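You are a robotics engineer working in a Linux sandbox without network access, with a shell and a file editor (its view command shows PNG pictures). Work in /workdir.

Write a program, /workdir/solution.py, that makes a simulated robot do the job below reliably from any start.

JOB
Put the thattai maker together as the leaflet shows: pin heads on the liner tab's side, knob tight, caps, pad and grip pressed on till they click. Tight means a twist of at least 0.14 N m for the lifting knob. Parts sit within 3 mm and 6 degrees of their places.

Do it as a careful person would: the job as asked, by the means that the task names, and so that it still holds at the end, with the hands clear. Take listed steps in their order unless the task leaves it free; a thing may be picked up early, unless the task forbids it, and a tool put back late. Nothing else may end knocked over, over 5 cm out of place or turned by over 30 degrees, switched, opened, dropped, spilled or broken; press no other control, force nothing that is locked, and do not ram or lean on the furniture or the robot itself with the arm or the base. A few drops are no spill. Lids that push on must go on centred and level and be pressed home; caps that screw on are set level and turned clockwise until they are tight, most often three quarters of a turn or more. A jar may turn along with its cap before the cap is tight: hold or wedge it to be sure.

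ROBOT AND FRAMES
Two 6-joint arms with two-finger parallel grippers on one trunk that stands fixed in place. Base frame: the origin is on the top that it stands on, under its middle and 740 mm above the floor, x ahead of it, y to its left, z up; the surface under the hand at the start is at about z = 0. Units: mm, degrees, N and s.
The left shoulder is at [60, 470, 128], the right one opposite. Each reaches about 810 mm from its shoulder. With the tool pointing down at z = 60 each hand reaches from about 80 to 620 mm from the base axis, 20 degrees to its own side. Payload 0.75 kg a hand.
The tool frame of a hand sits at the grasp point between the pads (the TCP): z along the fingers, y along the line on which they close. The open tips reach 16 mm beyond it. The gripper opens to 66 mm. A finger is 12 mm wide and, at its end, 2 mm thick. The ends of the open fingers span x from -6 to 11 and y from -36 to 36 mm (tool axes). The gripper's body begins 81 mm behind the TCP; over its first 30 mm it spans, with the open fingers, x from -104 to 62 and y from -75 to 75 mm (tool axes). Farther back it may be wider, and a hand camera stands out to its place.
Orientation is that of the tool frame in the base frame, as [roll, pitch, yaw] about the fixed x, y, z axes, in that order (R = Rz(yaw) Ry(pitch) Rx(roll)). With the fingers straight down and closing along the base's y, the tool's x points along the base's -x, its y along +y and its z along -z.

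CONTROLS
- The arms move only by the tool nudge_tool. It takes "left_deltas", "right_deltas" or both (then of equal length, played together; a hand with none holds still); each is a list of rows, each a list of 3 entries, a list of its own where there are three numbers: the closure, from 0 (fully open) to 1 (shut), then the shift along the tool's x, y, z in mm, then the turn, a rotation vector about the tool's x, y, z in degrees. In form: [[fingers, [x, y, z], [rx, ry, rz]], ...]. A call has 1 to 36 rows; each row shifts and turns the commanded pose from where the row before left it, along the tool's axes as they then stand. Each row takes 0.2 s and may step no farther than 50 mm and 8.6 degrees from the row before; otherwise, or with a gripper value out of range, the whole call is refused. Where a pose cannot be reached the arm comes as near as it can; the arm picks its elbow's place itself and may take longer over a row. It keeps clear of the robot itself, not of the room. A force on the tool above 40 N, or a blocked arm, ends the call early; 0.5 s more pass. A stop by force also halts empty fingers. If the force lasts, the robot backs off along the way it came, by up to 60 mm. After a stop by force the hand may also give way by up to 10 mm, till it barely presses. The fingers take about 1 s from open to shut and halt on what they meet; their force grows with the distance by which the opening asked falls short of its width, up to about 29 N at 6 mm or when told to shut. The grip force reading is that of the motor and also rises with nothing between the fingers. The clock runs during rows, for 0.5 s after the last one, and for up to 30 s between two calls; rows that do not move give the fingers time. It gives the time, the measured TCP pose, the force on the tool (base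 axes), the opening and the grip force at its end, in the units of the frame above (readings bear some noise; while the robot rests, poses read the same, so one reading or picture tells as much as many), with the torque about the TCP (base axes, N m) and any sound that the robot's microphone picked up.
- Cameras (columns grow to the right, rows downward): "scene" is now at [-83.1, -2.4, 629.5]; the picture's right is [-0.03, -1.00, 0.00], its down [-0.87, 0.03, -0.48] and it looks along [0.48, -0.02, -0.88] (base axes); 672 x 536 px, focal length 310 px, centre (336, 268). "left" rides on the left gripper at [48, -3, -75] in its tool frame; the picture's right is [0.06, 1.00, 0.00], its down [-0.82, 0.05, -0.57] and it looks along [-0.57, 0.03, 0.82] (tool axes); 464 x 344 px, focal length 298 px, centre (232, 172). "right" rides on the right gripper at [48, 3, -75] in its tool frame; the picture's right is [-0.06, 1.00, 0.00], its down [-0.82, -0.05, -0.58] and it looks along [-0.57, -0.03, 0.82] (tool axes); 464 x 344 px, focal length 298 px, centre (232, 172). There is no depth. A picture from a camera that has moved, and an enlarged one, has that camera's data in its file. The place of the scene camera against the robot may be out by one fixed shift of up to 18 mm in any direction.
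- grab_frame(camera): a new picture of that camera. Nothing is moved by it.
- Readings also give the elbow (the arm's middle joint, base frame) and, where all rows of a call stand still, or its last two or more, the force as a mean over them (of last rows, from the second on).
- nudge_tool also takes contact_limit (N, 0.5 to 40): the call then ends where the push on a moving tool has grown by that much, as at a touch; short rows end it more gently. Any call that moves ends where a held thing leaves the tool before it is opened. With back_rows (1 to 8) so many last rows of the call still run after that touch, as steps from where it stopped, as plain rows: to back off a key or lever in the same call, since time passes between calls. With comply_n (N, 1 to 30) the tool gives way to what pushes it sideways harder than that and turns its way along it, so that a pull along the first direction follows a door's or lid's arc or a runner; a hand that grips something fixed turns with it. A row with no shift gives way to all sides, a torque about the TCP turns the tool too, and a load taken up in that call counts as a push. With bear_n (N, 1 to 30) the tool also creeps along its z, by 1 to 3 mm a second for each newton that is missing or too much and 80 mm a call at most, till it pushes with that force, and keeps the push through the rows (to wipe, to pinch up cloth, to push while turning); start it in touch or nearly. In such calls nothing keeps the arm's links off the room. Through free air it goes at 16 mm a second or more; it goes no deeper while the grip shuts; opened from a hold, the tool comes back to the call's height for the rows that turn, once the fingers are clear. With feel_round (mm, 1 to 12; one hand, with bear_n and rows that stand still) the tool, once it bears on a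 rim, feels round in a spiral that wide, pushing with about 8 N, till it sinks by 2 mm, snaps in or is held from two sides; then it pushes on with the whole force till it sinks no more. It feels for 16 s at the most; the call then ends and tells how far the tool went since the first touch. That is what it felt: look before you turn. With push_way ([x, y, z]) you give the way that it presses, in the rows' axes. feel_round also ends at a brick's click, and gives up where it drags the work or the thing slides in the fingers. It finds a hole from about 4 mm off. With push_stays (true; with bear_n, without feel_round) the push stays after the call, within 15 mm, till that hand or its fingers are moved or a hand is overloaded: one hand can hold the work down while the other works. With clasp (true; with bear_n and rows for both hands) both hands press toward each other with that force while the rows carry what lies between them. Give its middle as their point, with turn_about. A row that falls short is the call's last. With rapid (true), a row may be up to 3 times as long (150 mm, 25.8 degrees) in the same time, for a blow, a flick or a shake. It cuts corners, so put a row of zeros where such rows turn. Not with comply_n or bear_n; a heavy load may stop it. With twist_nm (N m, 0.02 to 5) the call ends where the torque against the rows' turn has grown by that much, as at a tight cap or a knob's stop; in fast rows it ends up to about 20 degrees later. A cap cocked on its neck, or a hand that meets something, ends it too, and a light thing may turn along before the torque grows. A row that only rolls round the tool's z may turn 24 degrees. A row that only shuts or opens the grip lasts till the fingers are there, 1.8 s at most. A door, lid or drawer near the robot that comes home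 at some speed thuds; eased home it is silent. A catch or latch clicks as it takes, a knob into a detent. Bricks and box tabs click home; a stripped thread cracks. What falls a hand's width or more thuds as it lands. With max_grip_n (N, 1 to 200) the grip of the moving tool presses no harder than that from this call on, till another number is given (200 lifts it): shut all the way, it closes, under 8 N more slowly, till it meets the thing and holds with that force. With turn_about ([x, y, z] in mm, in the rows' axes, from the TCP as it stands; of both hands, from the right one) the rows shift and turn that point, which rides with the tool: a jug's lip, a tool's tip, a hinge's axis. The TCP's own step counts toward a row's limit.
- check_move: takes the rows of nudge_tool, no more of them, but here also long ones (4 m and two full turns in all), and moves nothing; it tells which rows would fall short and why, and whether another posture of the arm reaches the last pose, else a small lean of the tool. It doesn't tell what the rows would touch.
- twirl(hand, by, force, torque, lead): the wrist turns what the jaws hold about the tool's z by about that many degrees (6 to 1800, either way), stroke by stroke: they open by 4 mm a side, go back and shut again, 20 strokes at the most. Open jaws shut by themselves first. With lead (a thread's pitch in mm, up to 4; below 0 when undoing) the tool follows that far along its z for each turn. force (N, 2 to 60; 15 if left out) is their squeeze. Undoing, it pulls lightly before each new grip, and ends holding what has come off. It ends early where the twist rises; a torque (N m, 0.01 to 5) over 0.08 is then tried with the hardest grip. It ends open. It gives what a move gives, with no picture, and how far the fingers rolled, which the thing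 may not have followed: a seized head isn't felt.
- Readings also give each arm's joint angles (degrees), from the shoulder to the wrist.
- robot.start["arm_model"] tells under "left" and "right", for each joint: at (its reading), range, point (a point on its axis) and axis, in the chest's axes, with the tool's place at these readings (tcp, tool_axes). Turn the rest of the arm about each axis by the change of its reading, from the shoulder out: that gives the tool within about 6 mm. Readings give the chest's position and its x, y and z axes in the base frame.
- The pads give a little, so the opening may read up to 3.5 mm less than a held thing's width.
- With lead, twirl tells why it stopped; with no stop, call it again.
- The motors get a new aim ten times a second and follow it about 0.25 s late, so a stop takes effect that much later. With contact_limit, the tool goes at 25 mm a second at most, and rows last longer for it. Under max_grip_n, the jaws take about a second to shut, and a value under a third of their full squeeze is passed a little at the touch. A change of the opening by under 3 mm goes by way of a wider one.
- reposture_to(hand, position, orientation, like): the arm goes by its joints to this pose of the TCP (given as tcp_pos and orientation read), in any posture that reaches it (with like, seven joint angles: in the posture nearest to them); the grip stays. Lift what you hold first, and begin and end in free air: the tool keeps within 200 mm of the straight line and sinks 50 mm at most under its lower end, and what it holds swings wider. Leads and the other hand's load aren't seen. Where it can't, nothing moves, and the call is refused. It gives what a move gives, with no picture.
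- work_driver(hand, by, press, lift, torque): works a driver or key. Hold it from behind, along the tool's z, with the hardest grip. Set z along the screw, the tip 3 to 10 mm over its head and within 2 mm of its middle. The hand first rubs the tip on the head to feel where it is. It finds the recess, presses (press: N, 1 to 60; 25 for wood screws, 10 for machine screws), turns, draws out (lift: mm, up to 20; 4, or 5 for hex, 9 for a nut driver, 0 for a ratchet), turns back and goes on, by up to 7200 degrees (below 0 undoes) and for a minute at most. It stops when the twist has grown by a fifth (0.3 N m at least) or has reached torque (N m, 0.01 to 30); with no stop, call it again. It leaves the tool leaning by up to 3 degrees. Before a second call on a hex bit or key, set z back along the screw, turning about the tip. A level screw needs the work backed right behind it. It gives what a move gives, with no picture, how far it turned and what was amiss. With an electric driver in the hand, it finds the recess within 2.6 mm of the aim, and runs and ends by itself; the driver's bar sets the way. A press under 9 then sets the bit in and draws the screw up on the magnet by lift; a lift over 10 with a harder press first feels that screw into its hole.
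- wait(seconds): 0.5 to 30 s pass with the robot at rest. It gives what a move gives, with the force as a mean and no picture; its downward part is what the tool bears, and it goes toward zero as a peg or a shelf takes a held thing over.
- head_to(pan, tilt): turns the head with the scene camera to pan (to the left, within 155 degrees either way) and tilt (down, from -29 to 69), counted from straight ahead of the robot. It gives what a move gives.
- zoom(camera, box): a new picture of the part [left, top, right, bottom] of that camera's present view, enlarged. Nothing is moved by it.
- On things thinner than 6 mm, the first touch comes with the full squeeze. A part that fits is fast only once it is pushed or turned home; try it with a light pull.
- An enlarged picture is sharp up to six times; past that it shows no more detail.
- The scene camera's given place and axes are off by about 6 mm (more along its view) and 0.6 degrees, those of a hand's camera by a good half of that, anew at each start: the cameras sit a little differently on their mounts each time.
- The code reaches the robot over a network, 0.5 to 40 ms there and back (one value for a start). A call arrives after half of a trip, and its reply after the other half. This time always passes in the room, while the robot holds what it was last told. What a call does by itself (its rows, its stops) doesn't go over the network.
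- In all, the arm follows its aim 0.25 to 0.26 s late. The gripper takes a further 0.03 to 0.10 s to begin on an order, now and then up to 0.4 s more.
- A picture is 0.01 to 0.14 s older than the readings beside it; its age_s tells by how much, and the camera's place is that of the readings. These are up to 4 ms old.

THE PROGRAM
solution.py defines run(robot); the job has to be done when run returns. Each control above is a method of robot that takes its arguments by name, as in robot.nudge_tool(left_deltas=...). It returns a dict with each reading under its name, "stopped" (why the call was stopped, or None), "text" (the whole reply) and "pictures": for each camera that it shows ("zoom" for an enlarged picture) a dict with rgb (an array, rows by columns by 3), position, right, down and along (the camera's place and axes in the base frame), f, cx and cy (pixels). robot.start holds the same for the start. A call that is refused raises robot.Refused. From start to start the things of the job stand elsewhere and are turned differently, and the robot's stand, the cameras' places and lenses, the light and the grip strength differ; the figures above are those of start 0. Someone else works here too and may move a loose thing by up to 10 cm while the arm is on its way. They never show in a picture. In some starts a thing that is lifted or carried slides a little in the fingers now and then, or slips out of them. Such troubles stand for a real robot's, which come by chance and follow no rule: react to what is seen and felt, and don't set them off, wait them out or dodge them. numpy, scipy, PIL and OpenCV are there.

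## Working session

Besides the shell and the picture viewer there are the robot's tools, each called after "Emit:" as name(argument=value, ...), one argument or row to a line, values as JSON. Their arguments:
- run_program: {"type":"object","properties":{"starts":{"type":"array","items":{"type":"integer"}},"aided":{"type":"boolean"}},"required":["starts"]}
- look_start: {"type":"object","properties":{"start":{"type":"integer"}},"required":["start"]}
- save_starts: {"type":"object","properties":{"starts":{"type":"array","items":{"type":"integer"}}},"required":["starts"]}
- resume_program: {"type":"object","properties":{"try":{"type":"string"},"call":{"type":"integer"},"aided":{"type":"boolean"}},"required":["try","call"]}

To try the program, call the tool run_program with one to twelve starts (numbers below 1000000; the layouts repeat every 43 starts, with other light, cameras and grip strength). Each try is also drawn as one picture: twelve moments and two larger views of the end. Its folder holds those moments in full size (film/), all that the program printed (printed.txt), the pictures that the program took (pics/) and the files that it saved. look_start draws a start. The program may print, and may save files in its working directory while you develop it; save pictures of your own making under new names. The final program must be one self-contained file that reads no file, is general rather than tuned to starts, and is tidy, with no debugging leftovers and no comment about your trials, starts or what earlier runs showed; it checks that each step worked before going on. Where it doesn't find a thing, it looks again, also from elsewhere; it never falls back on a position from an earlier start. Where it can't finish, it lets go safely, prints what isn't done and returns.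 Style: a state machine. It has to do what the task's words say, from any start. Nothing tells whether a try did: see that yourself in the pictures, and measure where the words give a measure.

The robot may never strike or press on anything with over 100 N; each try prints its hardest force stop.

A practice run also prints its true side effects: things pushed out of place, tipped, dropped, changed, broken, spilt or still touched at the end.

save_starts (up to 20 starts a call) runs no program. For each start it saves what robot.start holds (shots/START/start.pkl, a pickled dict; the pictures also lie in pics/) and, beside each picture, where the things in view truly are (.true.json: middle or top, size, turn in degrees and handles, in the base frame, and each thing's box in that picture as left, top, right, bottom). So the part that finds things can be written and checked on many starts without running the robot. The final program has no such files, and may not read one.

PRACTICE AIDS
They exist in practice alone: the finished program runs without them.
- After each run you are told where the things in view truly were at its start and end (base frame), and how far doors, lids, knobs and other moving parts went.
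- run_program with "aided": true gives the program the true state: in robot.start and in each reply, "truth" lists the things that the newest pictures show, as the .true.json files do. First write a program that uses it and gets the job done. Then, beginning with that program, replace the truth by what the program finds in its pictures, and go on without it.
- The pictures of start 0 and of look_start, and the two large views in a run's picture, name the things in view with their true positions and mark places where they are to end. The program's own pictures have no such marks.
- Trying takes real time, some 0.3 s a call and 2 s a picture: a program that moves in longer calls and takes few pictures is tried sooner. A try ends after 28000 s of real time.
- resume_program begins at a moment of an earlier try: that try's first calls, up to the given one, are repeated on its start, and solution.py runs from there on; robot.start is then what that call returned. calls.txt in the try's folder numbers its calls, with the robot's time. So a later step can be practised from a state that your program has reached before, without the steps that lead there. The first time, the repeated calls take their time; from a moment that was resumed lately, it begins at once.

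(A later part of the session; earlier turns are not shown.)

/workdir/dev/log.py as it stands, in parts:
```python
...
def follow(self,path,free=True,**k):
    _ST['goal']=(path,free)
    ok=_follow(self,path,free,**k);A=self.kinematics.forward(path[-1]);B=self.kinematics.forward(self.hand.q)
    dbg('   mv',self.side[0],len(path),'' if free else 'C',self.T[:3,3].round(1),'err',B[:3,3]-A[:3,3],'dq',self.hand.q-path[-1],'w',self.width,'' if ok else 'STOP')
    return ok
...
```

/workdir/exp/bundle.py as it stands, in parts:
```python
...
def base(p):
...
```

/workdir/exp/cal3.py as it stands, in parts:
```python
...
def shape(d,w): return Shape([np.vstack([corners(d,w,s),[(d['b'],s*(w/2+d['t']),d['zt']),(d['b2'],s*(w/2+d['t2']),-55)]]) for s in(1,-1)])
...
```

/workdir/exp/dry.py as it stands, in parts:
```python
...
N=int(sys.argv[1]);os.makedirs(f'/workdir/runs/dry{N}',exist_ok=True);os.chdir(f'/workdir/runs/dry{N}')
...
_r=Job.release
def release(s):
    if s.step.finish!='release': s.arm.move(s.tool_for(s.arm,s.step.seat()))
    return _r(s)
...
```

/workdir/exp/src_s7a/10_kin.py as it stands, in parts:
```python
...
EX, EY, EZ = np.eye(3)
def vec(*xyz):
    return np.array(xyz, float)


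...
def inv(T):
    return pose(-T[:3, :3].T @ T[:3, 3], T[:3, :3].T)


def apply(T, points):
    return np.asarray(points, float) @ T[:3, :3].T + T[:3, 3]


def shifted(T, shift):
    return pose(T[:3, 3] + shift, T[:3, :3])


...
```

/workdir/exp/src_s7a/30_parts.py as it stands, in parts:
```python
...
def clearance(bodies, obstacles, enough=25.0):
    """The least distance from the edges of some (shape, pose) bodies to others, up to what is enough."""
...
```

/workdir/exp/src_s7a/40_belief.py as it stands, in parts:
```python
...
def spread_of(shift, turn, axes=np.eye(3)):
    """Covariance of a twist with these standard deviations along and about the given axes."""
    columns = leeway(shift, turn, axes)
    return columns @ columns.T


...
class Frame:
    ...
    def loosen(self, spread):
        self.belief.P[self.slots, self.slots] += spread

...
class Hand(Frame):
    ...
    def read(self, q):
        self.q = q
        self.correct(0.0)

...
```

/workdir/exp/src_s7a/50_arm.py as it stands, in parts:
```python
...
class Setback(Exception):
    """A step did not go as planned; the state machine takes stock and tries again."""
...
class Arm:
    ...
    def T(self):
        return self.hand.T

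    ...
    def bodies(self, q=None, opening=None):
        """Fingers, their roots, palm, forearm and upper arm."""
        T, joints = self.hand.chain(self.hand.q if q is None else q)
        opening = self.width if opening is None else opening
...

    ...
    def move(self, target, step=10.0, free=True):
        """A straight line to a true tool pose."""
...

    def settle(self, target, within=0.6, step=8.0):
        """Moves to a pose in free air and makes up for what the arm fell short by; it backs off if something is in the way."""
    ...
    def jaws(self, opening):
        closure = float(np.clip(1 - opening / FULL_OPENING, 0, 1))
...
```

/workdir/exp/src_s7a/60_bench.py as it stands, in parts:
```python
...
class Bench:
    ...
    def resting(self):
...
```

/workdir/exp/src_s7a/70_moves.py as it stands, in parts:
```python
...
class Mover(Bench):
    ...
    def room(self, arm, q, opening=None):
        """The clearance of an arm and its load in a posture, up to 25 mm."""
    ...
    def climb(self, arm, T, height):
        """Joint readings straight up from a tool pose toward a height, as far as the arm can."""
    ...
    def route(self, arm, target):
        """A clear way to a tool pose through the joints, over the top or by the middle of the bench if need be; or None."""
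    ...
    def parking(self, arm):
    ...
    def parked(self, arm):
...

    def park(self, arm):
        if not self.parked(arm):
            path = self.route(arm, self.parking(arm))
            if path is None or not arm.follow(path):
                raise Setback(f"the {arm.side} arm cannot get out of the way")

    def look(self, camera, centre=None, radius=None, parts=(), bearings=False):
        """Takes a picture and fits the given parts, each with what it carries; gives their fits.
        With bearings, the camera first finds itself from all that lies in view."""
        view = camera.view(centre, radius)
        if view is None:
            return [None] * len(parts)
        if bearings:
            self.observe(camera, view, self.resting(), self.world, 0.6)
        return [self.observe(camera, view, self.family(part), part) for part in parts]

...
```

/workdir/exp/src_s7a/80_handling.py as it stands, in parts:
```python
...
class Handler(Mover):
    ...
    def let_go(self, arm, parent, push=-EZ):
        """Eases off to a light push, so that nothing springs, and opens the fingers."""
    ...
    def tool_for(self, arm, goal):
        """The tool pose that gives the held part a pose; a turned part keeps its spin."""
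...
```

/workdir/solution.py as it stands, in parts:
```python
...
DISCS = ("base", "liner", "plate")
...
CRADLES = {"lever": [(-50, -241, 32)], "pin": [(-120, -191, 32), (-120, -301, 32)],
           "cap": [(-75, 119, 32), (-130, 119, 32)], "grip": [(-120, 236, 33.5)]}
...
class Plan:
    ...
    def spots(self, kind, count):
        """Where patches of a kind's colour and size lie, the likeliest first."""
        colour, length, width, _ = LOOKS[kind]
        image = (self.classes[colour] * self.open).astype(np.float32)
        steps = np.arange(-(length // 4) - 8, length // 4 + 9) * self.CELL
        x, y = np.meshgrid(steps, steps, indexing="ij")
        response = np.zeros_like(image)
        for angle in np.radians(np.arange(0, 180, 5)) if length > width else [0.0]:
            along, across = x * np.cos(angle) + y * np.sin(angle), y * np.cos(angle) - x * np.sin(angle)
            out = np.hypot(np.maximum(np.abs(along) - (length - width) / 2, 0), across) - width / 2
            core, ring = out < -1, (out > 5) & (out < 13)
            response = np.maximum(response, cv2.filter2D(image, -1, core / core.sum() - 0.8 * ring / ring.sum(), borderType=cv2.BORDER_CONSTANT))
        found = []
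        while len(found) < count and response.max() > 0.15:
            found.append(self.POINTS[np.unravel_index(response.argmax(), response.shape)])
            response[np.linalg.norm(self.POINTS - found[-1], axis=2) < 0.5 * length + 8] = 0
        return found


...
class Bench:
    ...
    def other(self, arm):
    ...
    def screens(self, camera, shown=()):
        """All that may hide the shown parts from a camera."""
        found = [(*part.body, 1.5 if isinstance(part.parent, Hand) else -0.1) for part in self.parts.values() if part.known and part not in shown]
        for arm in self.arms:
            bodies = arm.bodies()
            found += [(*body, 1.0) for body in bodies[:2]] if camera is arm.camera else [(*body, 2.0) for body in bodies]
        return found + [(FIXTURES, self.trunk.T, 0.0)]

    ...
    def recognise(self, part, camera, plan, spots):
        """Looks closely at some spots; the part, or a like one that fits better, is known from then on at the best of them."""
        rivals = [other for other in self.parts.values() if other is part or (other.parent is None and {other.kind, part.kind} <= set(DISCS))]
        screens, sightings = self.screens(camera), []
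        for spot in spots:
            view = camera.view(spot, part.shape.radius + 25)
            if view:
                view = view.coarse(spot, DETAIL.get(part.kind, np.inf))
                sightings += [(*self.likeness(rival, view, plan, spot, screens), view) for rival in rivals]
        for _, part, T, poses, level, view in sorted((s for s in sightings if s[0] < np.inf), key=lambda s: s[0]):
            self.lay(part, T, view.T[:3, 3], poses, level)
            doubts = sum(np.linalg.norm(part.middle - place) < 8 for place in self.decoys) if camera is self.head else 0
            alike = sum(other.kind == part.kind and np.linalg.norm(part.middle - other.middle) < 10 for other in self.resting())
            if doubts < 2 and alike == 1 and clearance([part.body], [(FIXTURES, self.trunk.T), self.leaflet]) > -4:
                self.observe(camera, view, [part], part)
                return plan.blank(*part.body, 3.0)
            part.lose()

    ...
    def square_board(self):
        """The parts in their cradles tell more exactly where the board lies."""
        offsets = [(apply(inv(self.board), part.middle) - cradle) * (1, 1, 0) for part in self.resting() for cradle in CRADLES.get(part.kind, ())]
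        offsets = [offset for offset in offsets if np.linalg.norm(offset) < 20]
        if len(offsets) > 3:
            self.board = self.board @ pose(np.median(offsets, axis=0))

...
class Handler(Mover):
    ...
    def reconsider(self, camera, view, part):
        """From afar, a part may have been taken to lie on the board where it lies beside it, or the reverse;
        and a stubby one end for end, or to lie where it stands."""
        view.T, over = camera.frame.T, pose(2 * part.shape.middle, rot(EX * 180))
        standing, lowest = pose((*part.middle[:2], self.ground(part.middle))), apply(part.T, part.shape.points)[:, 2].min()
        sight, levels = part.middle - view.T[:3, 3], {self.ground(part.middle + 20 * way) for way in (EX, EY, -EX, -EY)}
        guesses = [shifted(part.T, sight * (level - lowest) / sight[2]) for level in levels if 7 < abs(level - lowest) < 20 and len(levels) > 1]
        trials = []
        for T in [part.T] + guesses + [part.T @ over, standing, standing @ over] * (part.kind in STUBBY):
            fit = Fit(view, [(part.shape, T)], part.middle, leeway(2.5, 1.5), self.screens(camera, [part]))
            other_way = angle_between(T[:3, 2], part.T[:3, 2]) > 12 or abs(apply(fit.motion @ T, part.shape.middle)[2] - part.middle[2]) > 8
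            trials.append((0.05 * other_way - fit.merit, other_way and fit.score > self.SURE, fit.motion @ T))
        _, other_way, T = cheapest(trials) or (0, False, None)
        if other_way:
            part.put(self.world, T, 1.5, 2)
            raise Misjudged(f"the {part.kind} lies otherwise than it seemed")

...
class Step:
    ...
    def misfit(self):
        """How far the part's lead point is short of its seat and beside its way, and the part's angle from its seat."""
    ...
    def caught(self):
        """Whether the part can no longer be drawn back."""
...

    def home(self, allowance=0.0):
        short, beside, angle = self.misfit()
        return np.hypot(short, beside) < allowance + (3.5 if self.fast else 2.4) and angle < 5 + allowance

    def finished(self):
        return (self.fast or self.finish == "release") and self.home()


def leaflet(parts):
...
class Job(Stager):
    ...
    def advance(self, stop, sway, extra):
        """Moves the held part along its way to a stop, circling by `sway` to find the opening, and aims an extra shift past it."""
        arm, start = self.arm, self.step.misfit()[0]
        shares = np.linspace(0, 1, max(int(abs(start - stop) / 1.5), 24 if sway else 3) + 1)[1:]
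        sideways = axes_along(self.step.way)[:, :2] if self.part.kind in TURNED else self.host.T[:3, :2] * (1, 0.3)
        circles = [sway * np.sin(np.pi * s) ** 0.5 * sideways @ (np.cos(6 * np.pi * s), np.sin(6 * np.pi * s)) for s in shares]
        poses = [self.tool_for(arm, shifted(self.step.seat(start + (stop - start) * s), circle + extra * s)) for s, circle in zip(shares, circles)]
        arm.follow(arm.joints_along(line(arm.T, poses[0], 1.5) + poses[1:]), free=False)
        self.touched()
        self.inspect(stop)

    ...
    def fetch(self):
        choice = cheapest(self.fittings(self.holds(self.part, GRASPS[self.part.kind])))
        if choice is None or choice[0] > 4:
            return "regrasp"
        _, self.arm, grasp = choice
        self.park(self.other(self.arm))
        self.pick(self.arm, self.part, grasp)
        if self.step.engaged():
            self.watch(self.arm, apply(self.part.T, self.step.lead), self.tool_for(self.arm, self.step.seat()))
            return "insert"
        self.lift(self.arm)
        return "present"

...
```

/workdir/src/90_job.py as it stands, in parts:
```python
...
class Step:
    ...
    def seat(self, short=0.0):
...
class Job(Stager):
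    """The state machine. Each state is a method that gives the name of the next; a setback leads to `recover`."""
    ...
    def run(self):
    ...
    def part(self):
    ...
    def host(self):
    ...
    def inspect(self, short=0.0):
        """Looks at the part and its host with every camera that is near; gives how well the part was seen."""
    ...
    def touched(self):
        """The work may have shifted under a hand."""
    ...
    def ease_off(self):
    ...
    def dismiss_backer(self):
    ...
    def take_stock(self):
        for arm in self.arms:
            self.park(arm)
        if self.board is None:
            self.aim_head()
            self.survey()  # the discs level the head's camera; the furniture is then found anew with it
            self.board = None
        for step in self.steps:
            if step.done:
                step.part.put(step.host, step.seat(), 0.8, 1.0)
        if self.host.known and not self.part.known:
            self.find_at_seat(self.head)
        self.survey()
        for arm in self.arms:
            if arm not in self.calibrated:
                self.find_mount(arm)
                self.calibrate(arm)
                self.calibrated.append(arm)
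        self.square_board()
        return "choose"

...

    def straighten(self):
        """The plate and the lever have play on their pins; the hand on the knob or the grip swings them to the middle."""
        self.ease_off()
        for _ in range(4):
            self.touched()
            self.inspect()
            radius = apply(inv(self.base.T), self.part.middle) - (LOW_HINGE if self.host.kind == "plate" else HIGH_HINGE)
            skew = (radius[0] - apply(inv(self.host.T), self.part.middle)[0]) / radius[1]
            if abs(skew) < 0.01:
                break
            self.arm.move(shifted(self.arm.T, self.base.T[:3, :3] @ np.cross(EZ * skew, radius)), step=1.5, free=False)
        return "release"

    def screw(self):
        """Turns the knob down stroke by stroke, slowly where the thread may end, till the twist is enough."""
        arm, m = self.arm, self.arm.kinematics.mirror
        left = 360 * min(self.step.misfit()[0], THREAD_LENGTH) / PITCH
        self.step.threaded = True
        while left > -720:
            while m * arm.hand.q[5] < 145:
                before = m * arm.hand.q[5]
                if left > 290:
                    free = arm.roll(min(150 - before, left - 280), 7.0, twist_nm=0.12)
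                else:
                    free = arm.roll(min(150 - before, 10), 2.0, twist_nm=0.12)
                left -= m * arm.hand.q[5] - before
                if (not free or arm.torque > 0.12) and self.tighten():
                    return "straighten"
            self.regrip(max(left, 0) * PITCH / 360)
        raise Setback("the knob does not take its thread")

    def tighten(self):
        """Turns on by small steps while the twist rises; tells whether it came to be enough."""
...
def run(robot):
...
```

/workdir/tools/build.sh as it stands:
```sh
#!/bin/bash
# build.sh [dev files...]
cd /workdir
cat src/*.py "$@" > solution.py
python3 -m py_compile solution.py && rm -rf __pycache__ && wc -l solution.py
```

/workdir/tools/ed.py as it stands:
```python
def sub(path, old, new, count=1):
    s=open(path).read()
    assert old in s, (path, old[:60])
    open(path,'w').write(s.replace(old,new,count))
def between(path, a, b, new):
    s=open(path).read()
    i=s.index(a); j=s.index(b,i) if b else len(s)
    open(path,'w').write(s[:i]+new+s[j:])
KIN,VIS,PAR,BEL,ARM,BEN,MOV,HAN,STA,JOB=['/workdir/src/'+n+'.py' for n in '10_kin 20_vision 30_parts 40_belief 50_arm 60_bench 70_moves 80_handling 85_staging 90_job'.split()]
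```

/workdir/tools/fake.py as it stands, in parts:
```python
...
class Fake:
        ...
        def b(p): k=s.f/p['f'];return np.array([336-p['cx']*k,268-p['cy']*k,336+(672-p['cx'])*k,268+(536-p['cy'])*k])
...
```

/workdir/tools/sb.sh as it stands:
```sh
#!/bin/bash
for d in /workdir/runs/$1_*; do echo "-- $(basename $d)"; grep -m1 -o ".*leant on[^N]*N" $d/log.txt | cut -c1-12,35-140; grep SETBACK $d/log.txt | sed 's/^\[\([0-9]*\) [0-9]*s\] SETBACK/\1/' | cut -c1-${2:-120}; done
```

```bash
cd /workdir && for s in 041_start370 041_start366 040_start353; do echo $s; awk '/===== straighten grip/,/===== review/' runs/$s/log.txt | grep -E 'mv . [0-9]+ C|>>|INS|=====' | cut -c1-120 | head -14; done; for d in runs/040_* runs/039_* runs/035_*; do awk '/===== straighten grip/,/===== release/' $d/log.txt | grep -c ' mv ' ; done | tr '\n' ' '; sed -n 124,152p src/50_arm.py
```

```text
041_start370
[988 1493s] ===== straighten grip
[992 1495s] INS grip () seen 0.94 [1.2 1.4 1.4] inhand [-0.7  0.1  0.2] [ 0.9 -0.7  0.3]
[993 1498s]    mv l 2 C [368.6 -16.6  76.4] err [-0.08 -0.61 -1.21] dq [ 0.    0.14 -0.01  0.11 -0.17  0.49] w 20.9 
[996 1498s] INS grip () seen 0.92 [1.3 0.9 1. ] inhand [-0.7  0.1  0.3] [ 1.3 -1.1  0.4]
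[997 1501s]    mv l 2 C [368.4 -16.1  77.6] err [-0.17 -1.26  0.89] dq [ 0.1  -0.11  0.13 -0.1  -0.43  0.29] w 20.9 
[1000 1501s] INS grip () seen 0.93 [1.3 1.6 1.3] inhand [-0.7  0.1  0.3] [ 0.7 -1.   0.3]
[1000 1501s] ===== release grip
[1010 1527s] ===== verify grip
[1013 1528s] INS grip () seen 0.95 [0.9 1.8 1.2] 
[1013 1528s] ===== review grip
041_start366
[702 1248s] ===== straighten grip
[706 1250s] INS grip () seen 0.83 [0.4 0.5 0.2] inhand [-0.2  0.1 -0.3] [0.1 0.1 0. ]
[706 1250s] ===== release grip
[716 1276s] ===== verify grip
[719 1277s] INS grip () seen 0.95 [0.4 0.6 0.5] 
[719 1277s] ===== review grip
040_start353
[819 1302s] ===== straighten grip
[823 1304s] INS grip () seen 0.85 [0.1 0.5 0.3] inhand [-0.8  0.1  0.4] [-0.4 -0.  -0.2]
[824 1307s]    mv l 4 C [364.6  -9.5  77.4] err [0.92 2.71 0.47] dq [-0.22 -0.26  0.37 -0.01  0.11 -0.56] w 20.9 
[827 1307s] INS grip () seen 0.85 [0.9 0.5 0.1] inhand [-0.9  0.1  0.5] [-0.5  0.2 -0.2]
[828 1310s]    mv l 2 C [364.7 -10.8  77.9] err [0.23 1.49 0.38] dq [-0.11 -0.33  0.52  0.03 -0.25 -0.37] w 20.9 
[831 1310s] INS grip () seen 0.86 [1.1 0.4 0.2] inhand [-0.9  0.1  0.5] [-0.7  0.1 -0.1]
[832 1313s]    mv l 2 C [365.2 -10.8  79. ] err [0.37 1.41 1.19] dq [-0.12 -0.31  0.32  0.02 -0.05 -0.21] w 20.9 
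[835 1313s] INS grip () seen 0.85 [1.2 0.5 0.1] inhand [-0.9  0.1  0.5] [-0.3  0.4  0. ]
[835 1313s] ===== release grip
[845 1338s] ===== verify grip
[848 1339s] INS grip () seen 0.90 [0.7 2.4 0.8] 
[848 1339s] ===== review grip
0 1 1 3 1 0 0 0 0 1 0 2 0 0 0 1 0 0 0 1 0 0 1 1 0 0 4 0 1 4 1 0 4 1 1 0         self.unsettle(0.0, 2.5, 0.6)

    def unsettle(self, sag, shift=0.0, turn=0.0):
        """The joints' sag, and the robot's own idea of the commanded pose, may have changed by about this much."""
        A = carry_twist(self.command, np.zeros(3))
        self.lead_spread[:6, :6] += np.eye(6) * sag ** 2
        self.lead_spread[6:, 6:] += A @ spread_of(shift, turn) @ A.T

    def lead_terms(self, q):
        """How sag and a mismatch of the commanded pose add up to each joint's lead."""
        mismatch = np.linalg.solve(self.kinematics.jacobian(q), carry_twist(np.eye(4), self.kinematics.forward(q)[:3, 3]))
        return np.hstack([np.eye(6), mismatch])

    def learn(self, q, sense):
        """Corrects the leads by how far the readings are from those that were aimed at."""
        H, miss = self.lead_terms(q), np.clip(q - self.hand.q, -2.5, 2.5)
        jitter = np.linalg.solve(self.kinematics.jacobian(q), leeway(1.2, 0.6))
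        noise = jitter @ jitter.T + np.diag(np.where(np.abs(sense) < 1, 1.0, 0.002))
        gain = self.lead_spread @ H.T @ np.linalg.inv(H @ self.lead_spread @ H.T + noise)
        self.leads += gain @ miss
        self.lead_spread -= gain @ H @ self.lead_spread

    def command_for(self, q, sense, force=0.0):
        """The command that gives these readings while the tool bears its load and pushes with a force."""
        force = force + EZ * (self.weight + self.DROOP)
        bend = np.degrees(self.kinematics.jacobian(q + self.hand.error_at(q))[:3]).T @ force / 1000 / self.STIFFNESS
        slack = self.SLACK + self.SLACK_GROWTH * np.sin(np.radians(q[1] + ELBOW_OFFSET))
        return self.kinematics.forward(q + bend + slack * sense + self.lead_terms(q) @ self.leads)
```

```bash
cd /workdir && cat > /tmp/e.py <<'E'
exec(open('/workdir/tools/ed.py').read())
between(JOB,"    def straighten(self","    def screw(self",'''    def straighten(self):
        """The lever has play on its pin; if it lies askew, the fingers shut round the grip to centre it over the pad."""
        arm = self.arm
        self.ease_off()
        self.let_go(arm, self.host, self.step.way)
        self.dismiss_backer()
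        for _ in range(3):
            self.touched()
            self.host.loosen(spread_of(0, (0, 0, 1)))
            self.inspect()
            aside, hand_aside = apply(inv(self.base.T), [apply(self.step.seat(), self.part.shape.middle), arm.T[:3, 3]])[:, 0]
            if abs(aside) < 1.5:
                break
            arm.settle(shifted(arm.T, -hand_aside * self.base.T[:3, 0]), 0.8, 2.0)
            arm.jaws(0)
            arm.jaws(arm.grasp.gape)
        return "release"

''')
sub(JOB,'''and self.tighten():
                    return "straighten"''','''and self.tighten():
                    return "release"''')
E
python3 /tmp/e.py; tools/build.sh dev/log.py dev/job.py; python3 exp/dry.py 22; cat dev/resume.py | cut -c1-200; sed -n 1,60p src/50_arm.py
```

```text
2280 solution.py
22 998s cpu15 slid1 laid0 grip: 'NoneType' object has no attribute 'local'|grip: the left arm cannot get out of the way|Not done: grip

def resume(robot,folder,call,ndone):
    with open(f'/workdir/runs/{folder}/views.pkl','rb') as f:
        while True:
            x=pickle.load(f)
            if x['n']>call: break
            if len(x['bodies'])==11: e=x
    robot.start['pictures']={c:robot.grab_frame(camera=c)['pictures'][c] for c in ('left','right','scene')};_ST['n']=3
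    J=Job(Spy(robot));T={n:b[1] for n,b in zip(J.parts,e['bodies'])}
    J.base.put(J.world,T['base'],(8,8,.2),(.1,.1,3))
    for s in J.steps[:ndone]: s.done=True;s.fast=s.finish!='release';s.part.put(s.host,s.seat(),1,1)
    J.step=J.steps[ndone]
    for a in J.arms: a.jaws(FULL_OPENING)
    J.run()
def run(robot): resume(robot,'035_start320',674,9)


# ---------------------------------------------------------------- cameras and arms

class Setback(Exception):
    """A step did not go as planned; the state machine takes stock and tries again."""


class Misjudged(Setback):
    """A closer look has put the belief right; the step is planned anew at once."""


class Link:
    """The robot's controls, with an ear on every reply."""

    def __init__(self, robot):
        self.robot, self.start, self.sounds = robot, robot.start, []

    def __getattr__(self, control):
        def call(**arguments):
            try:
                reply = getattr(self.robot, control)(**arguments)
            except self.robot.Refused as refusal:
                raise Setback(f"{control} was refused ({refusal})")
            self.sounds += re.findall(r"[a-z]+", " ".join(re.findall(r"heard: (.*)", reply["text"])))
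            return reply
        return call


class Camera:
    def __init__(self, robot, name, frame):
        self.robot, self.name, self.frame = robot, name, frame
        self.lens = View(robot.start["pictures"][name])

    def view(self, centre=None, radius=None):
        """A new picture, enlarged to a sphere if one is given; None if that is out of sight."""
        lens = self.lens
        lens.T = self.frame.T
        if centre is not None:
            pixel, depth = lens.project(centre)
            if depth < 30 or not lens.contains(pixel, -0.7 * radius * lens.f / depth):
                return None
            half = lens.size * max(radius * lens.f / depth / lens.size[1], 1 / 12)
            if half[0] < 0.47 * lens.size[0]:
                pixel = np.clip(pixel, half, lens.size - half)
                reply = self.robot.zoom(camera=self.name, box=[int(v) for v in np.rint(np.r_[pixel - half, pixel + half])])
                return View(reply["pictures"]["zoom"], lens.T)
        return View(self.robot.grab_frame(camera=self.name)["pictures"][self.name], lens.T)


def line(start, end, step=25.0):
    """Poses along a straight way, without its start."""
    distance, angle = gap(start, end)
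    count = int(max(1, np.ceil(distance / step), np.ceil(angle / min(step, 7.0))))
    return [blend(start, end, (k + 1) / count) for k in range(count)]


def play(plans, **options):
    """Plays the commanded poses of one arm or of both together, one to a row; tells whether all were played."""
    poses = {arm: [arm.command] for arm in plans}
```

```bash
cd /workdir && grep -n "local" exp/dry.py | cut -c1-260; tail -12 runs/dry22/log.txt | cut -c1-200
```

```text
[408 977s] ===== recover grip
[408 977s] ===== take_stock grip
[408 977s] SETBACK  grip take_stock the left arm cannot get out of the way @ park
[408 977s] ===== recover grip
[408 977s] ===== take_stock grip
[408 977s] SETBACK  grip take_stock the left arm cannot get out of the way @ park
[408 977s] ===== recover grip
[408 977s] ===== take_stock grip
[408 977s] SETBACK  grip take_stock the left arm cannot get out of the way @ park
[408 977s] ===== give_up grip
[411 989s]    mv l 36  [330.  419.7 250.4] err [-0.02 -0.26  0.39] dq [ 0.06 -0.04 -0.04 -0.01  0.01  0.02] w 66.0 
[413 998s]    mv r 24  [ 330.  -449.9  250. ] err [-0.05  0.09  0.02] dq [ 0.05 -0.02  0.01 -0.05 -0.01  0.05] w 66.0 
```

```bash
cd /workdir && grep -A14 "===== straighten" runs/dry22/log.txt | cut -c1-200
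```

```text
[400 968s] ===== straighten grip
[408 977s]    mv r 8  [ 222.  -103.9  104.3] err [ 0.   -0.01 -0.01] dq [-0.01  0.    0.01  0.02  0.02 -0.03] w 32.0 
[408 977s] INS grip () seen 0.90 [6. 0. 0.] 
[408 977s] ===== recover grip
[408 977s] ===== take_stock grip
[408 977s] SETBACK  grip take_stock the left arm cannot get out of the way @ park
[408 977s] ===== recover grip
[408 977s] ===== take_stock grip
[408 977s] SETBACK  grip take_stock the left arm cannot get out of the way @ park
[408 977s] ===== recover grip
[408 977s] ===== take_stock grip
[408 977s] SETBACK  grip take_stock the left arm cannot get out of the way @ park
[408 977s] ===== recover grip
[408 977s] ===== take_stock grip
[408 977s] SETBACK  grip take_stock the left arm cannot get out of the way @ park
```

```bash
cd /workdir && sed -n 30,70p exp/dry.py | cut -c1-240
```

```text
    for t in json.load(open(f'/workdir/shots/{N}/pics/000_{c}.true.json'))['things']: th.setdefault(KIND.get(t['name']),t)
ref=None
with open('/workdir/runs/018_start27/views.pkl','rb') as f:
    while ref is None or len(ref['bodies'])<11: ref=pickle.load(f)
def survey(J,*a):
    if J.board is not None: return
    b=th.get('board') or [dict(centre=vec(*th[k]['centre'])-CRADLES[k][0],yaw=0) for k in('lever','grip') if k in th][0];J.board=pose((*b['centre'][:2],0),rot(EZ*((b['yaw']+45)%90-45)));used={};J.leaflet=(BACKGROUND,J.board)
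    for p in J.parts.values():
        if p.kind in CRADLES:
            k=used[p.kind]=used.get(p.kind,-1)+1;R=[T for n,T in ref['bodies'] if n==p.kind][0][:3,:3];c=apply(J.board,CRADLES[p.kind][k])
        else:
            t=th.get(p.kind) or dict(centre=apply(J.board,dict(pad=(73,131,19),knob=(-208,269,14),liner=(80,-266,24),plate=(70,255,23))[p.kind]),yaw=-90,tilt=0)
            R=rot(EZ*t['yaw'])@rot(EY*(t['tilt'] if p.kind in TURNED else 0));c=vec(*t['centre'])
            c[2]=J.ground(c)+(R@p.shape.middle)[2]-((p.shape.points@R[2]).min() if p.kind in TURNED else 0)
        p.put(J.world,pose(c-R@p.shape.middle,R),1,1)
class G: score=.9;count=100;merit=1
Bench.survey=survey;Bench.aim_head=lambda s:None;Bench.find_mount=lambda s,a:None;Mover.calibrate=lambda s,a:None
Mover.look=lambda s,c,centre=None,radius=None,parts=(),bearings=False:[G]*len(parts)
Handler.confirm=lambda s,a,p:None
_p=Handler.pinch
def pinch(s,a,p,g,*r): F.exp[a.side]=g.width-1;return _p(s,a,p,g,*r)
Handler.pinch=pinch
_r=Job.release
def release(s):
    if s.step.finish!='release': s.arm.move(s.tool_for(s.arm,s.step.seat()))
    return _r(s)
Job.release=release
Arm.leaning=lambda s,*a,**k:[s.command]
if len(sys.argv)>2:
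    J=Job(F);survey(J);[J.park(a) for a in J.arms];exec(open('/workdir/'+sys.argv[2]).read());sys.exit()
o=io.StringIO()
with contextlib.redirect_stdout(o): run(F)
L=open('log.txt').read();out=o.getvalue().strip().split('\n')
print(N,f"{F.clock:.0f}s cpu{time.process_time():.0f} slid{L.count('SLID')} laid{L.count('LAID')}",'|'.join(list(dict.fromkeys(out))[:3])[:200].replace('The thattai maker is put together.','OK'))
```

```bash
cd /workdir && cat > exp/pk1.py <<'E'
def rel(s):
    if s.part.kind!='grip': return release(s)
    a=s.left;start=a.hand.q;print('first',s.room(a,start),a.width)
    up=s.climb(a,a.T,a.T[2,3]+130)
    gone=np.cumsum(np.abs(np.diff([start]+up,axis=0))@(2,2,2,.5,1,.3))
    for q,g in zip(up,gone):
        B=a.bodies(q);print(round(g,1),round(s.room(a,q),1),round(clearance(B,s.right.bodies()),1),[(p.kind,round(clearance(B[:5],[p.body]),1)) for p in s.resting() if clearance(B[:5],[p.body])<20],round(clearance(B[:5],[s.leaflet]),1))
    sys.exit()
Job.release=rel
J.run()
E
python3 exp/dry.py 22 exp/pk1.py
```

```text
first 7.421227632442653 36.0
10.6 4.7 25.0 [('lever', np.float64(10.4)), ('grip', np.float64(4.7))] 25.0
21.7 21.0 25.0 [] 25.0
33.7 25.0 25.0 [] 25.0
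47.3 25.0 25.0 [] 25.0
64.7 25.0 25.0 [] 25.0
88.2 25.0 25.0 [] 25.0
```

```bash
cd /workdir && cat > /tmp/e.py <<'E'
exec(open('/workdir/tools/ed.py').read())
between(MOV,"    def park(self, arm)","    def look(self",'''    def hemmed_in(self, arm):
        return not self.parked(arm) and self.route(arm, self.parking(arm)) is None

    def park(self, arm):
        """Takes an arm out of the way; fingers that are down among the parts are first drawn up."""
        if arm.T[2, 3] < 100 and self.hemmed_in(arm):
            arm.move(shifted(arm.T, EZ * 30), step=6.0)
        if not self.parked(arm):
            path = self.route(arm, self.parking(arm))
            if path is None or not arm.follow(path):
                raise Setback(f"the {arm.side} arm cannot get out of the way")

    def stand_back(self):
        for arm in sorted(self.arms, key=self.hemmed_in):
            self.park(arm)

''')
sub(JOB,'''        for arm in self.arms:
            self.park(arm)
''','''        self.stand_back()
''',2)
sub('/workdir/exp/dry.py',"    if s.step.finish!='release': s.arm.move(s.tool_for(s.arm,s.step.seat()))\n    return _r(s)\n","    if s.step.finish!='release' and s.arm.load: s.arm.move(s.tool_for(s.arm,s.step.seat()))\n    return _r(s)\n_s=Job.straighten\ndef straighten(s):\n    s.arm.move(s.tool_for(s.arm,s.step.seat()));r=_s(s)\n    if os.environ.get('FAIL'): raise Setback('test')\n    return r\nJob.straighten=straighten\n")
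E
python3 /tmp/e.py; tools/build.sh dev/log.py dev/job.py; python3 exp/dry.py 22 & FAIL=1 python3 exp/dry.py 27; wait; grep -c stand_back src/90_job.py
```

```text
2288 solution.py
22 1002s cpu15 slid1 laid0 OK
27 962s cpu16 slid0 laid0 grip: test|OK
2
```

Emit:
run_program(
  starts=[370,353,371,372],
)

```text
start 370: the program ran to its end; ended at 1679 s after 991 calls; force stops 0; side effects: none; picture: runs/042_start370/film.png
truly, at the start (base frame, mm): hinged base middle [376.0, -25.0, 47.0], turned -91.0 degrees; liner disc middle [432.0, -291.0, 24.0], turned -91.0 degrees; top plate middle [435.0, 240.0, 23.0], turned -175.0 degrees; lever arm middle [302.0, -265.0, 32.0], turned 179.0 degrees; hinge pin middle [233.0, -213.0, 32.0], turned 89.0 degrees; hinge pin middle [231.0, -323.0, 32.0], turned 89.0 degrees; pressure pad middle [243.0, -11.0, 19.0], turned -9.0 degrees; lifting knob middle [285.0, 334.0, 26.0], turned -100.0 degrees; hand grip middle [241.0, 213.0, 34.0], turned -91.0 degrees; pin cap middle [284.0, 96.0, 32.0], turned -91.0 degrees; pin cap middle [229.0, 97.0, 32.0], turned -91.0 degrees; teal parts board middle [357.0, -25.0, 16.0], turned -91.0 degrees; thattai maker leaflet middle [664.0, 74.0, 133.0], turned -88.0 degrees
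truly, at the end (base frame, mm): hinged base middle [323.0, -27.0, 47.0], turned -89.0 degrees; liner disc middle [325.0, -42.0, 44.0], turned -89.0 degrees; top plate middle [338.0, -10.0, 45.0], turned -90.0 degrees; lever arm middle [313.0, -29.0, 69.0], turned -90.0 degrees; hinge pin middle [414.0, -28.0, 43.0], turned -95.0 degrees; hinge pin middle [232.0, -30.0, 69.0], turned -28.0 degrees; pressure pad middle [309.0, -25.0, 55.0], turned -71.0 degrees; lifting knob middle [324.0, 62.0, 55.0], turned 115.0 degrees; hand grip middle [385.0, -29.0, 69.0], turned 84.0 degrees; pin cap middle [413.0, 4.0, 43.0], turned 1.0 degrees; pin cap middle [231.0, 2.0, 69.0], turned -7.0 degrees; checked cloth middle [649.0, -349.0, 16.0], its own corners [[683.0, -314.0, 1.0], [625.0, -250.0, 3.0], [592.0, -419.0, 7.0], [747.0, -433.0, 1.0]], 29% lying open
lever: the right arm was stopped on its way
lever: the right hand does not hold the lever
The thattai maker is put together.

start 353: the program ran to its end; ended at 1359 s after 844 calls; force stops 0; side effects: none; picture: runs/042_start353/film.png
truly, at the start (base frame, mm): hinged base middle [395.0, 28.0, 47.0], turned 174.0 degrees; liner disc middle [392.0, -332.0, 24.0], turned -111.0 degrees; top plate middle [419.0, 393.0, 23.0], turned -160.0 degrees; lever arm middle [269.0, -203.0, 32.0], turned 175.0 degrees; hinge pin middle [203.0, -147.0, 32.0], turned 86.0 degrees; hinge pin middle [194.0, -257.0, 32.0], turned 86.0 degrees; pressure pad middle [175.0, 201.0, 13.0], turned -169.0 degrees; lifting knob middle [234.0, 74.0, 26.0], turned -133.0 degrees; hand grip middle [237.0, 278.0, 34.0], turned -95.0 degrees; pin cap middle [272.0, 158.0, 32.0], turned -95.0 degrees; pin cap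 middle [218.0, 162.0, 32.0], turned -95.0 degrees; teal parts board middle [338.0, 33.0, 16.0], turned -95.0 degrees; thattai maker leaflet middle [662.0, -1.0, 133.0], turned -90.0 degrees
truly, at the end (base frame, mm): hinged base middle [303.0, 12.0, 47.0], turned -93.0 degrees; liner disc middle [304.0, -3.0, 44.0], turned -93.0 degrees; top plate middle [319.0, 28.0, 45.0], turned -94.0 degrees; lever arm middle [293.0, 12.0, 69.0], turned -93.0 degrees; hinge pin middle [212.0, 14.0, 69.0], turned -58.0 degrees; hinge pin middle [393.0, 5.0, 43.0], turned 178.0 degrees; pressure pad middle [288.0, 14.0, 55.0], turned -4.0 degrees; lifting knob middle [310.0, 101.0, 55.0], turned -133.0 degrees; hand grip middle [365.0, 8.0, 69.0], turned -89.0 degrees; pin cap middle [395.0, 37.0, 43.0], turned -3.0 degrees; pin cap middle [214.0, 46.0, 69.0], turned -163.0 degrees; checked cloth middle [649.0, -349.0, 16.0], its own corners [[683.0, -314.0, 1.0], [625.0, -250.0, 3.0], [592.0, -419.0, 7.0], [747.0, -433.0, 1.0]], 29% lying open
The thattai maker is put together.

start 371: the program ran to its end; ended at 1283 s after 734 calls; force stops 0; side effects: none; picture: runs/042_start371/film.png
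truly, at the start (base frame, mm): hinged base middle [310.0, -42.0, 47.0], turned -90.0 degrees; liner disc middle [370.0, -307.0, 24.0], turned -90.0 degrees; top plate middle [362.0, 214.0, 23.0], turned -90.0 degrees; lever arm middle [240.0, -282.0, 32.0], turned 180.0 degrees; hinge pin middle [170.0, -232.0, 32.0], turned 89.0 degrees; hinge pin middle [170.0, -342.0, 32.0], turned 89.0 degrees; pressure pad middle [364.0, 90.0, 19.0], turned -112.0 degrees; lifting knob middle [83.0, 228.0, 14.0], turned -90.0 degrees; hand grip middle [172.0, 195.0, 34.0], turned -90.0 degrees; pin cap middle [217.0, 78.0, 32.0], turned -90.0 degrees; pin cap middle [162.0, 78.0, 32.0], turned -90.0 degrees; teal parts board middle [291.0, -41.0, 16.0], turned -90.0 degrees; thattai maker leaflet middle [603.0, 65.0, 133.0], turned -85.0 degrees
truly, at the end (base frame, mm): hinged base middle [309.0, -37.0, 47.0], turned -89.0 degrees; liner disc middle [311.0, -51.0, 44.0], turned -88.0 degrees; top plate middle [324.0, -19.0, 45.0], turned -90.0 degrees; lever arm middle [300.0, -39.0, 69.0], turned -90.0 degrees; hinge pin middle [218.0, -40.0, 69.0], turned -179.0 degrees; hinge pin middle [400.0, -37.0, 43.0], turned -179.0 degrees; pressure pad middle [295.0, -35.0, 55.0], turned 36.0 degrees; lifting knob middle [309.0, 53.0, 55.0], turned 105.0 degrees; hand grip middle [372.0, -38.0, 69.0], turned 89.0 degrees; pin cap middle [399.0, -4.0, 43.0], turned 1.0 degrees; pin cap middle [218.0, -8.0, 70.0], turned -179.0 degrees; checked cloth middle [599.0, -399.0, 16.0], its own corners [[633.0, -364.0, 1.0], [575.0, -300.0, 3.0], [542.0, -469.0, 7.0], [697.0, -483.0, 1.0]], 29% lying open
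The thattai maker is put together.

start 372: the program ran to its end; ended at 1365 s after 739 calls; force stops 0; side effects: none; picture: runs/042_start372/film.png
truly, at the start (base frame, mm): hinged base middle [437.0, 27.0, 47.0], turned 169.0 degrees; liner disc middle [418.0, -258.0, 24.0], turned -176.0 degrees; top plate middle [426.0, 257.0, 23.0], turned -94.0 degrees; lever arm middle [305.0, -261.0, 32.0], turned 180.0 degrees; hinge pin middle [235.0, -211.0, 32.0], turned 90.0 degrees; hinge pin middle [235.0, -321.0, 32.0], turned 90.0 degrees; pressure pad middle [305.0, 331.0, 19.0], turned -104.0 degrees; lifting knob middle [158.0, 200.0, 14.0], turned 140.0 degrees; hand grip middle [235.0, 216.0, 34.0], turned -90.0 degrees; pin cap middle [280.0, 99.0, 32.0], turned -90.0 degrees; pin cap middle [225.0, 99.0, 32.0], turned -90.0 degrees; teal parts board middle [355.0, -20.0, 16.0], turned -90.0 degrees; thattai maker leaflet middle [674.0, -9.0, 133.0], turned -89.0 degrees
truly, at the end (base frame, mm): hinged base middle [306.0, -35.0, 47.0], turned -93.0 degrees; liner disc middle [307.0, -50.0, 44.0], turned -92.0 degrees; top plate middle [323.0, -19.0, 45.0], turned -94.0 degrees; lever arm middle [296.0, -36.0, 69.0], turned -94.0 degrees; hinge pin middle [215.0, -32.0, 69.0], turned -2.0 degrees; hinge pin middle [397.0, -41.0, 43.0], turned -100.0 degrees; pressure pad middle [292.0, -32.0, 55.0], turned -150.0 degrees; lifting knob middle [314.0, 54.0, 55.0], turned 2.0 degrees; hand grip middle [368.0, -40.0, 69.0], turned 86.0 degrees; pin cap middle [217.0, 0.0, 69.0], turned 172.0 degrees; pin cap middle [399.0, -9.0, 43.0], turned -2.0 degrees; checked cloth middle [649.0, -399.0, 16.0], its own corners [[683.0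, -364.0, 1.0], [625.0, -300.0, 3.0], [592.0, -469.0, 7.0], [747.0, -483.0, 1.0]], 29% lying open
The thattai maker is put together.
```

```bash
cd /workdir && tools/sb.sh 042; for d in runs/042_*; do echo $d; awk '/===== straighten grip/,/===== review/' $d/log.txt | grep -E 'mv l|>>|INS|DONE' | sed 's/base.*plate.[^)]*)//; s/dq.*//' | cut -c1-120 | head -16; done
```

```text
-- 042_start353
-- 042_start370
733  lever present the right arm was stopped on its way @ travel
733  lever recover the right hand does not hold the lever @ check_hold
-- 042_start371
-- 042_start372
runs/042_start353
[810 1307s] INS grip () seen 0.89 [0.7 3.2 2.7] 
[811 1310s]    mv l 2  [360.  -13.2  75.5] err [ 0.37 -1.44 -2.49] 
[812 1312s]    mv l 2  [359.7 -12.5  79.6] err [ 0.07 -0.74  1.61] 
[813 1314s]    mv l 1  [359.9 -12.8  79.9] err [ 0.27 -1.04  1.91] 
[814 1316s]    mv l 2  [359.9 -12.8  79.2] err [ 0.27 -1.04  1.21] 
[819 1318s] INS grip () seen 0.90 [0.7 3.2 2.4] 
[824 1321s] INS grip () seen 0.89 [0.7 3.2 2.4] 
[825 1324s]    mv l 1  [359.2 -13.1  78.5] err [-0.46 -1.13 -1.19] 
[826 1326s]    mv l 1  [359.3 -12.6  78.6] err [-0.36 -0.63 -1.09] 
[827 1327s]    mv l 1  [359.6 -13.1  78.9] err [-0.06 -1.13 -0.79] 
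[828 1329s]    mv l 1  [359.7 -12.6  79.4] err [ 0.04 -0.63 -0.29] 
[834 1345s]    mv l 8  [351.3 -16.2 126.9] err [ 0.48 -1.82  0.34] 
[837 1346s] INS grip () seen 0.92 [0.7 3.2 2.4] 
[837 1346s] DONE grip [0.7 3.2 2.4] , ('lever', [0.1, -91.7], 0.9)]
runs/042_start370
[968 1638s] INS grip () seen 0.90 [0.9 1.3 2.9] 
[969 1642s]    mv l 5  [363.2 -21.3  76.8] err [-0.86 -2.8  -2.36] 
[970 1644s]    mv l 2  [364.6 -19.5  78.6] err [ 0.54 -1.   -0.56] 
[971 1645s]    mv l 1  [364.4 -17.8  79.7] err [0.44 0.7  0.64] 
[972 1647s]    mv l 1  [364.6 -19.   79. ] err [ 0.54 -0.5  -0.06] 
[977 1649s] INS grip () seen 0.87 [1.1 1.  2.1] 
[981 1665s]    mv l 8  [355.9 -17.  123.6] err [-0.02 -1.72 -1.35] 
[984 1667s] INS grip () seen 0.93 [1.1 0.9 1.8] 
[984 1667s] DONE grip [1.1 0.9 1.8] , ('lever', [0.7, -92.3], -0.2)]
runs/042_start371
[699 1231s] INS grip () seen 0.91 [0.6 0.5 0.6] 
[700 1234s]    mv l 2  [376.  -46.3  77.8] err [0.65 0.71 0.68] 
[701 1235s]    mv l 1  [376.1 -47.5  77.8] err [ 0.75 -0.49  0.78] 
[702 1237s]    mv l 1  [375.4 -45.6  76.3] err [ 0.05  1.41 -0.82] 
[703 1238s]    mv l 1  [376.5 -48.3  80.6] err [ 1.15 -1.29  3.58] 
[708 1240s] INS grip () seen 0.90 [0.5 0.4 0.6] 
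[709 1244s]    mv l 1  [378.8 -46.3  79.2] err [ 1.73  0.58 -0.59] 
[710 1245s]    mv l 1  [378.  -47.2  78.4] err [ 0.83 -0.32 -1.39] 
[711 1247s]    mv l 1  [378.2 -48.1  81.7] err [ 1.03 -1.22  2.01] 
[712 1249s]    mv l 2  [376.9 -45.6  78.3] err [-0.27  1.28 -1.49] 
[717 1252s] INS grip () seen 0.90 [0.5 0.4 0.7] 
[724 1270s]    mv l 8  [366.4 -45.8 125.9] err [-0.64 -1.43 -0.68] 
[727 1271s] INS grip () seen 0.93 [0.5 0.4 0.7] 
[727 1271s] DONE grip [0.5 0.4 0.7] , ('lever', [-0.1, -91.4], -1.2)]
runs/042_start372
[724 1336s] INS grip () seen 0.92 [-0.1  1.5  1.2] 
[729 1352s]    mv l 8  [346.6 -52.6 125.2] err [0.12 0.05 1.96] 
[732 1353s] INS grip () seen 0.96 [-0.1  1.4  1.3] 
[732 1353s] DONE grip [-0.1  1.4  1.3] , ('lever', [0.5, -91.4], 0.2)]
```

```bash
cd /workdir && cat > /tmp/e.py <<'E'
exec(open('/workdir/tools/ed.py').read())
between(JOB,"    def straighten(self","    def screw(self",'''    def straighten(self):
        """The lever has play on its pin; the hand on the grip swings it over the middle of the pad."""
        self.ease_off()
        for gain in (1.0, 1.2, 1.5, 1.8):
            self.touched()
            self.inspect()
            aside = apply(inv(self.base.T), self.part.middle)[0]
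            if abs(aside) < 1.5:
                break
            self.arm.move(shifted(self.arm.T, -gain * aside * self.base.T[:3, 0]), step=1.5, free=False)
        return "release"

''')
between(JOB,"    def home(self","    def finished(self",'''    def home(self, allowance=0.0):
        """Whether the part is seen in its place; after a click or a tight twist, the eye need not be as strict."""
        *off, angle = self.misfit()
        return np.linalg.norm(off / ((vec(3.4, 4.5) if self.fast else vec(2.4, 2.4)) + allowance)) < 1 and angle < 5 + allowance

''')
sub(JOB,'''        if choice is None or choice[0] > 4:
            return "regrasp"
''','''        if (choice is None or choice[0] > 4) and not self.step.caught():
            return "regrasp"
        if choice is None:
            raise Setback(f"no hand can take the {self.part.kind} in its place")
''')
E
python3 /tmp/e.py; tools/build.sh; awk 'length>140{print FILENAME": "FNR": "length}' src/*.py | tr '\n' ' '; cat src/10_kin.py | head -50; grep -n '#' solution.py | cut -c1-170
```

```text
2189 solution.py
src/60_bench.py: 73: 145 src/60_bench.py: 135: 146 src/60_bench.py: 243: 142 src/60_bench.py: 285: 146 src/80_handling.py: 142: 144 src/90_job.py: 146: 147 import copy
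import functools
import itertools
import re

import numpy as np
import cv2
from scipy.spatial import ConvexHull
from scipy.spatial.transform import Rotation

# ---------------------------------------------------------------- geometry

EX, EY, EZ = np.eye(3)


def vec(*xyz):
    return np.array(xyz, float)


def unit(v):
    v = np.asarray(v, float)
    return v / max(np.linalg.norm(v), 1e-12)


def wrap(angle):
    return (angle + 180.0) % 360.0 - 180.0


def rot(rotvec):
    """Rotation matrix of a rotation vector in degrees."""
    return cv2.Rodrigues(np.radians(np.asarray(rotvec, float)))[0]


def rotvec(matrix):
    return Rotation.from_matrix(matrix[:3, :3]).as_rotvec(degrees=True)


def pose(position=(0, 0, 0), rotation=None):
    T = np.eye(4)
    T[:3, 3] = position
    if rotation is not None:
        T[:3, :3] = rotation
    return T


def inv(T):
    return pose(-T[:3, :3].T @ T[:3, 3], T[:3, :3].T)


def apply(T, points):
11:# ---------------------------------------------------------------- geometry
86:# ---------------------------------------------------------------- arm kinematics
137:# ---------------------------------------------------------------- solid models
212:# ---------------------------------------------------------------- pictures and model fitting
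391:# ---------------------------------------------------------------- the parts (mm)
392:# Base, liner and plate: origin under the disc's middle, x to the liner tab, y to the low fork.
393:# Lever: origin in its eye, y along the bar. Turned parts: origin at the mouth or shoulder; they go on along -z.
444:WEIGHTS = {"plate": 6.0}  # N, where it makes the arm sag
445:DETAIL = {"knob": 1.5}  # pixels to the mm at which flutes no longer show
447:# The board's cradles: where the middle of each cradled part lies, in the board's frame.
454:# The leaflet leans behind the board: its card and the room that it takes, from the middle of its lower edge,
455:# and all the room that it may take, in the board's frame.
460:# Colour class, length and width from above, and the tilts (degrees) at which each kind may come to rest.
468:# The robot: hand in tool axes, limbs along z from their joints, feet and camera pole in the base frame.
508:# ---------------------------------------------------------------- what is known, and how well
672:# ---------------------------------------------------------------- cameras and arms
754:    SLACK, SLACK_GROWTH = vec(0.12, 0.46, 0.37, 0.15, 0.19, 0.06), vec(0.07, 0.55, 0.13, 0, 0, 0)  # degrees; more as the arm stretches
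755:    STIFFNESS = vec(0.75, 4.2, 3.9, 1.3, 0.65, 0.15)  # N m per degree
756:    DROOP = 2.3  # N of its own weight that the arm does not make up for
879:# ---------------------------------------------------------------- seeing the bench
1188:# ---------------------------------------------------------------- getting about
1345:# ---------------------------------------------------------------- picking up and letting go
1362:# Turned parts: where along their axis they are pinched, and how wide they are there.
1381:# The grasps with which each kind can be fitted, and those with which it can be laid down anew.
1575:# ---------------------------------------------------------------- laying things out
1717:# ---------------------------------------------------------------- the job
1791:    TIGHT = 0.27  # N m as read, of which the wrist's own friction takes up to 0.08
1809:    # ---- what the states share
1888:    # ---- the states
1894:            self.survey()  # the discs level the head's camera; the furniture is then found anew with it
```

```bash
cd /workdir && cat > /tmp/e.py <<'E'
exec(open('/workdir/tools/ed.py').read())
sub(KIN,'''import copy
import functools
import itertools
import re

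import numpy as np
import cv2
''','''"""Puts the thattai maker together in the order of its leaflet.

Solid models of the parts are fitted to the edges in the pictures. One Kalman filter holds the poses of the parts and
cameras and the errors of the arms, so that each part is taken, lined up and checked by sight. Clicks are heard, and the
knob's twist is read at the wrist. The state machine is the class Job, at the end. Units: mm, degrees and N.
"""
import copy
import functools
import itertools
import re

import cv2
import numpy as np
''')
sub(BEN,'''            response = np.maximum(response, cv2.filter2D(image, -1, core / core.sum() - 0.8 * ring / ring.sum(), borderType=cv2.BORDER_CONSTANT))
''','''            kernel = core / core.sum() - 0.8 * ring / ring.sum()
            response = np.maximum(response, cv2.filter2D(image, -1, kernel, borderType=cv2.BORDER_CONSTANT))
''')
sub(BEN,'''        found = [(*part.body, 1.5 if isinstance(part.parent, Hand) else -0.1) for part in self.parts.values() if part.known and part not in shown]
''','''        others = [part for part in self.parts.values() if part.known and part not in shown]
        found = [(*part.body, 1.5 if isinstance(part.parent, Hand) else -0.1) for part in others]
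''')
sub(BEN,'''        rivals = [other for other in self.parts.values() if other is part or (other.parent is None and {other.kind, part.kind} <= set(DISCS))]
''','''        rivals = [other for other in self.parts.values()
                  if other is part or (other.parent is None and {other.kind, part.kind} <= set(DISCS))]
''')
sub(BEN,'''* (1, 1, 0) for part in self.resting() for cradle in CRADLES.get(part.kind, ())]
''','''* (1, 1, 0)
                   for part in self.resting() for cradle in CRADLES.get(part.kind, ())]
''')
sub(HAN,''' / sight[2]) for level in levels if 7''',''' / sight[2])
                   for level in levels if 7''')
sub(JOB,''', circle + extra * s)) for s, circle in zip(shares, circles)]''',''', circle + extra * s))
                 for s, circle in zip(shares, circles)]''')
E
python3 /tmp/e.py; tools/build.sh dev/log.py dev/job.py; (seq 0 6 42 | xargs -P2 -n1 python3 exp/dry.py 2>&1 | cut -c1-150 | awk '{printf "%s; ", $0}'); python3 exp/sv3.py 040_start350; tools/build.sh; python3 -m pyflakes solution.py 2>&1 | head; python3 - <<'E'
import re,ast
s=open('/workdir/solution.py').read();t=ast.parse(s)
names=[n.name for n in ast.walk(t) if isinstance(n,(ast.FunctionDef,ast.ClassDef))]+[x.id for n in t.body if isinstance(n,ast.Assign) for x in ast.walk(n.targets[0]) if isinstance(x,ast.Name)]
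print('unused',[n for n in set(names) if len(re.findall(r'\b'+n+r'\b',s))<2]); print(re.findall(r'.*\b(?:open\(|dbg|truth|pickle|print\().*',s))
E
cp -r src exp/src_s7b; cp solution.py exp/solution_s7b.py
```

```text
2297 solution.py
0 1025s cpu15 slid1 laid0 OK; 6 1058s cpu15 slid2 laid0 OK; 12 1055s cpu15 slid1 laid1 OK; 18 1007s cpu15 slid1 laid0 OK; 24 1015s cpu13 slid1 laid0 OK; 30 1126s cpu19 slid3 laid2 OK; 36 1017s cpu15 slid1 laid0 OK; 42 1008s cpu13 slid1 laid0 OK; start350 base:- liner:0.90 plate:0.83 lever:0.60 grip:0.95 low pi:0.58 high p:0.62(OFF [ 207. -368.   19.]) low ca:0.95 high c:0.92 pad:0.90 knob:0.85 | lever [0.6]
2201 solution.py
python3.13: No module named pyflakes
unused ['__getattr__']
['                print(f"{self.step.name}: {setback}")', '        print("The thattai maker is put together.")', '                print(setback)', '        print("Not done:", ", ".join(step.name for step in self.steps if not step.done))']
```

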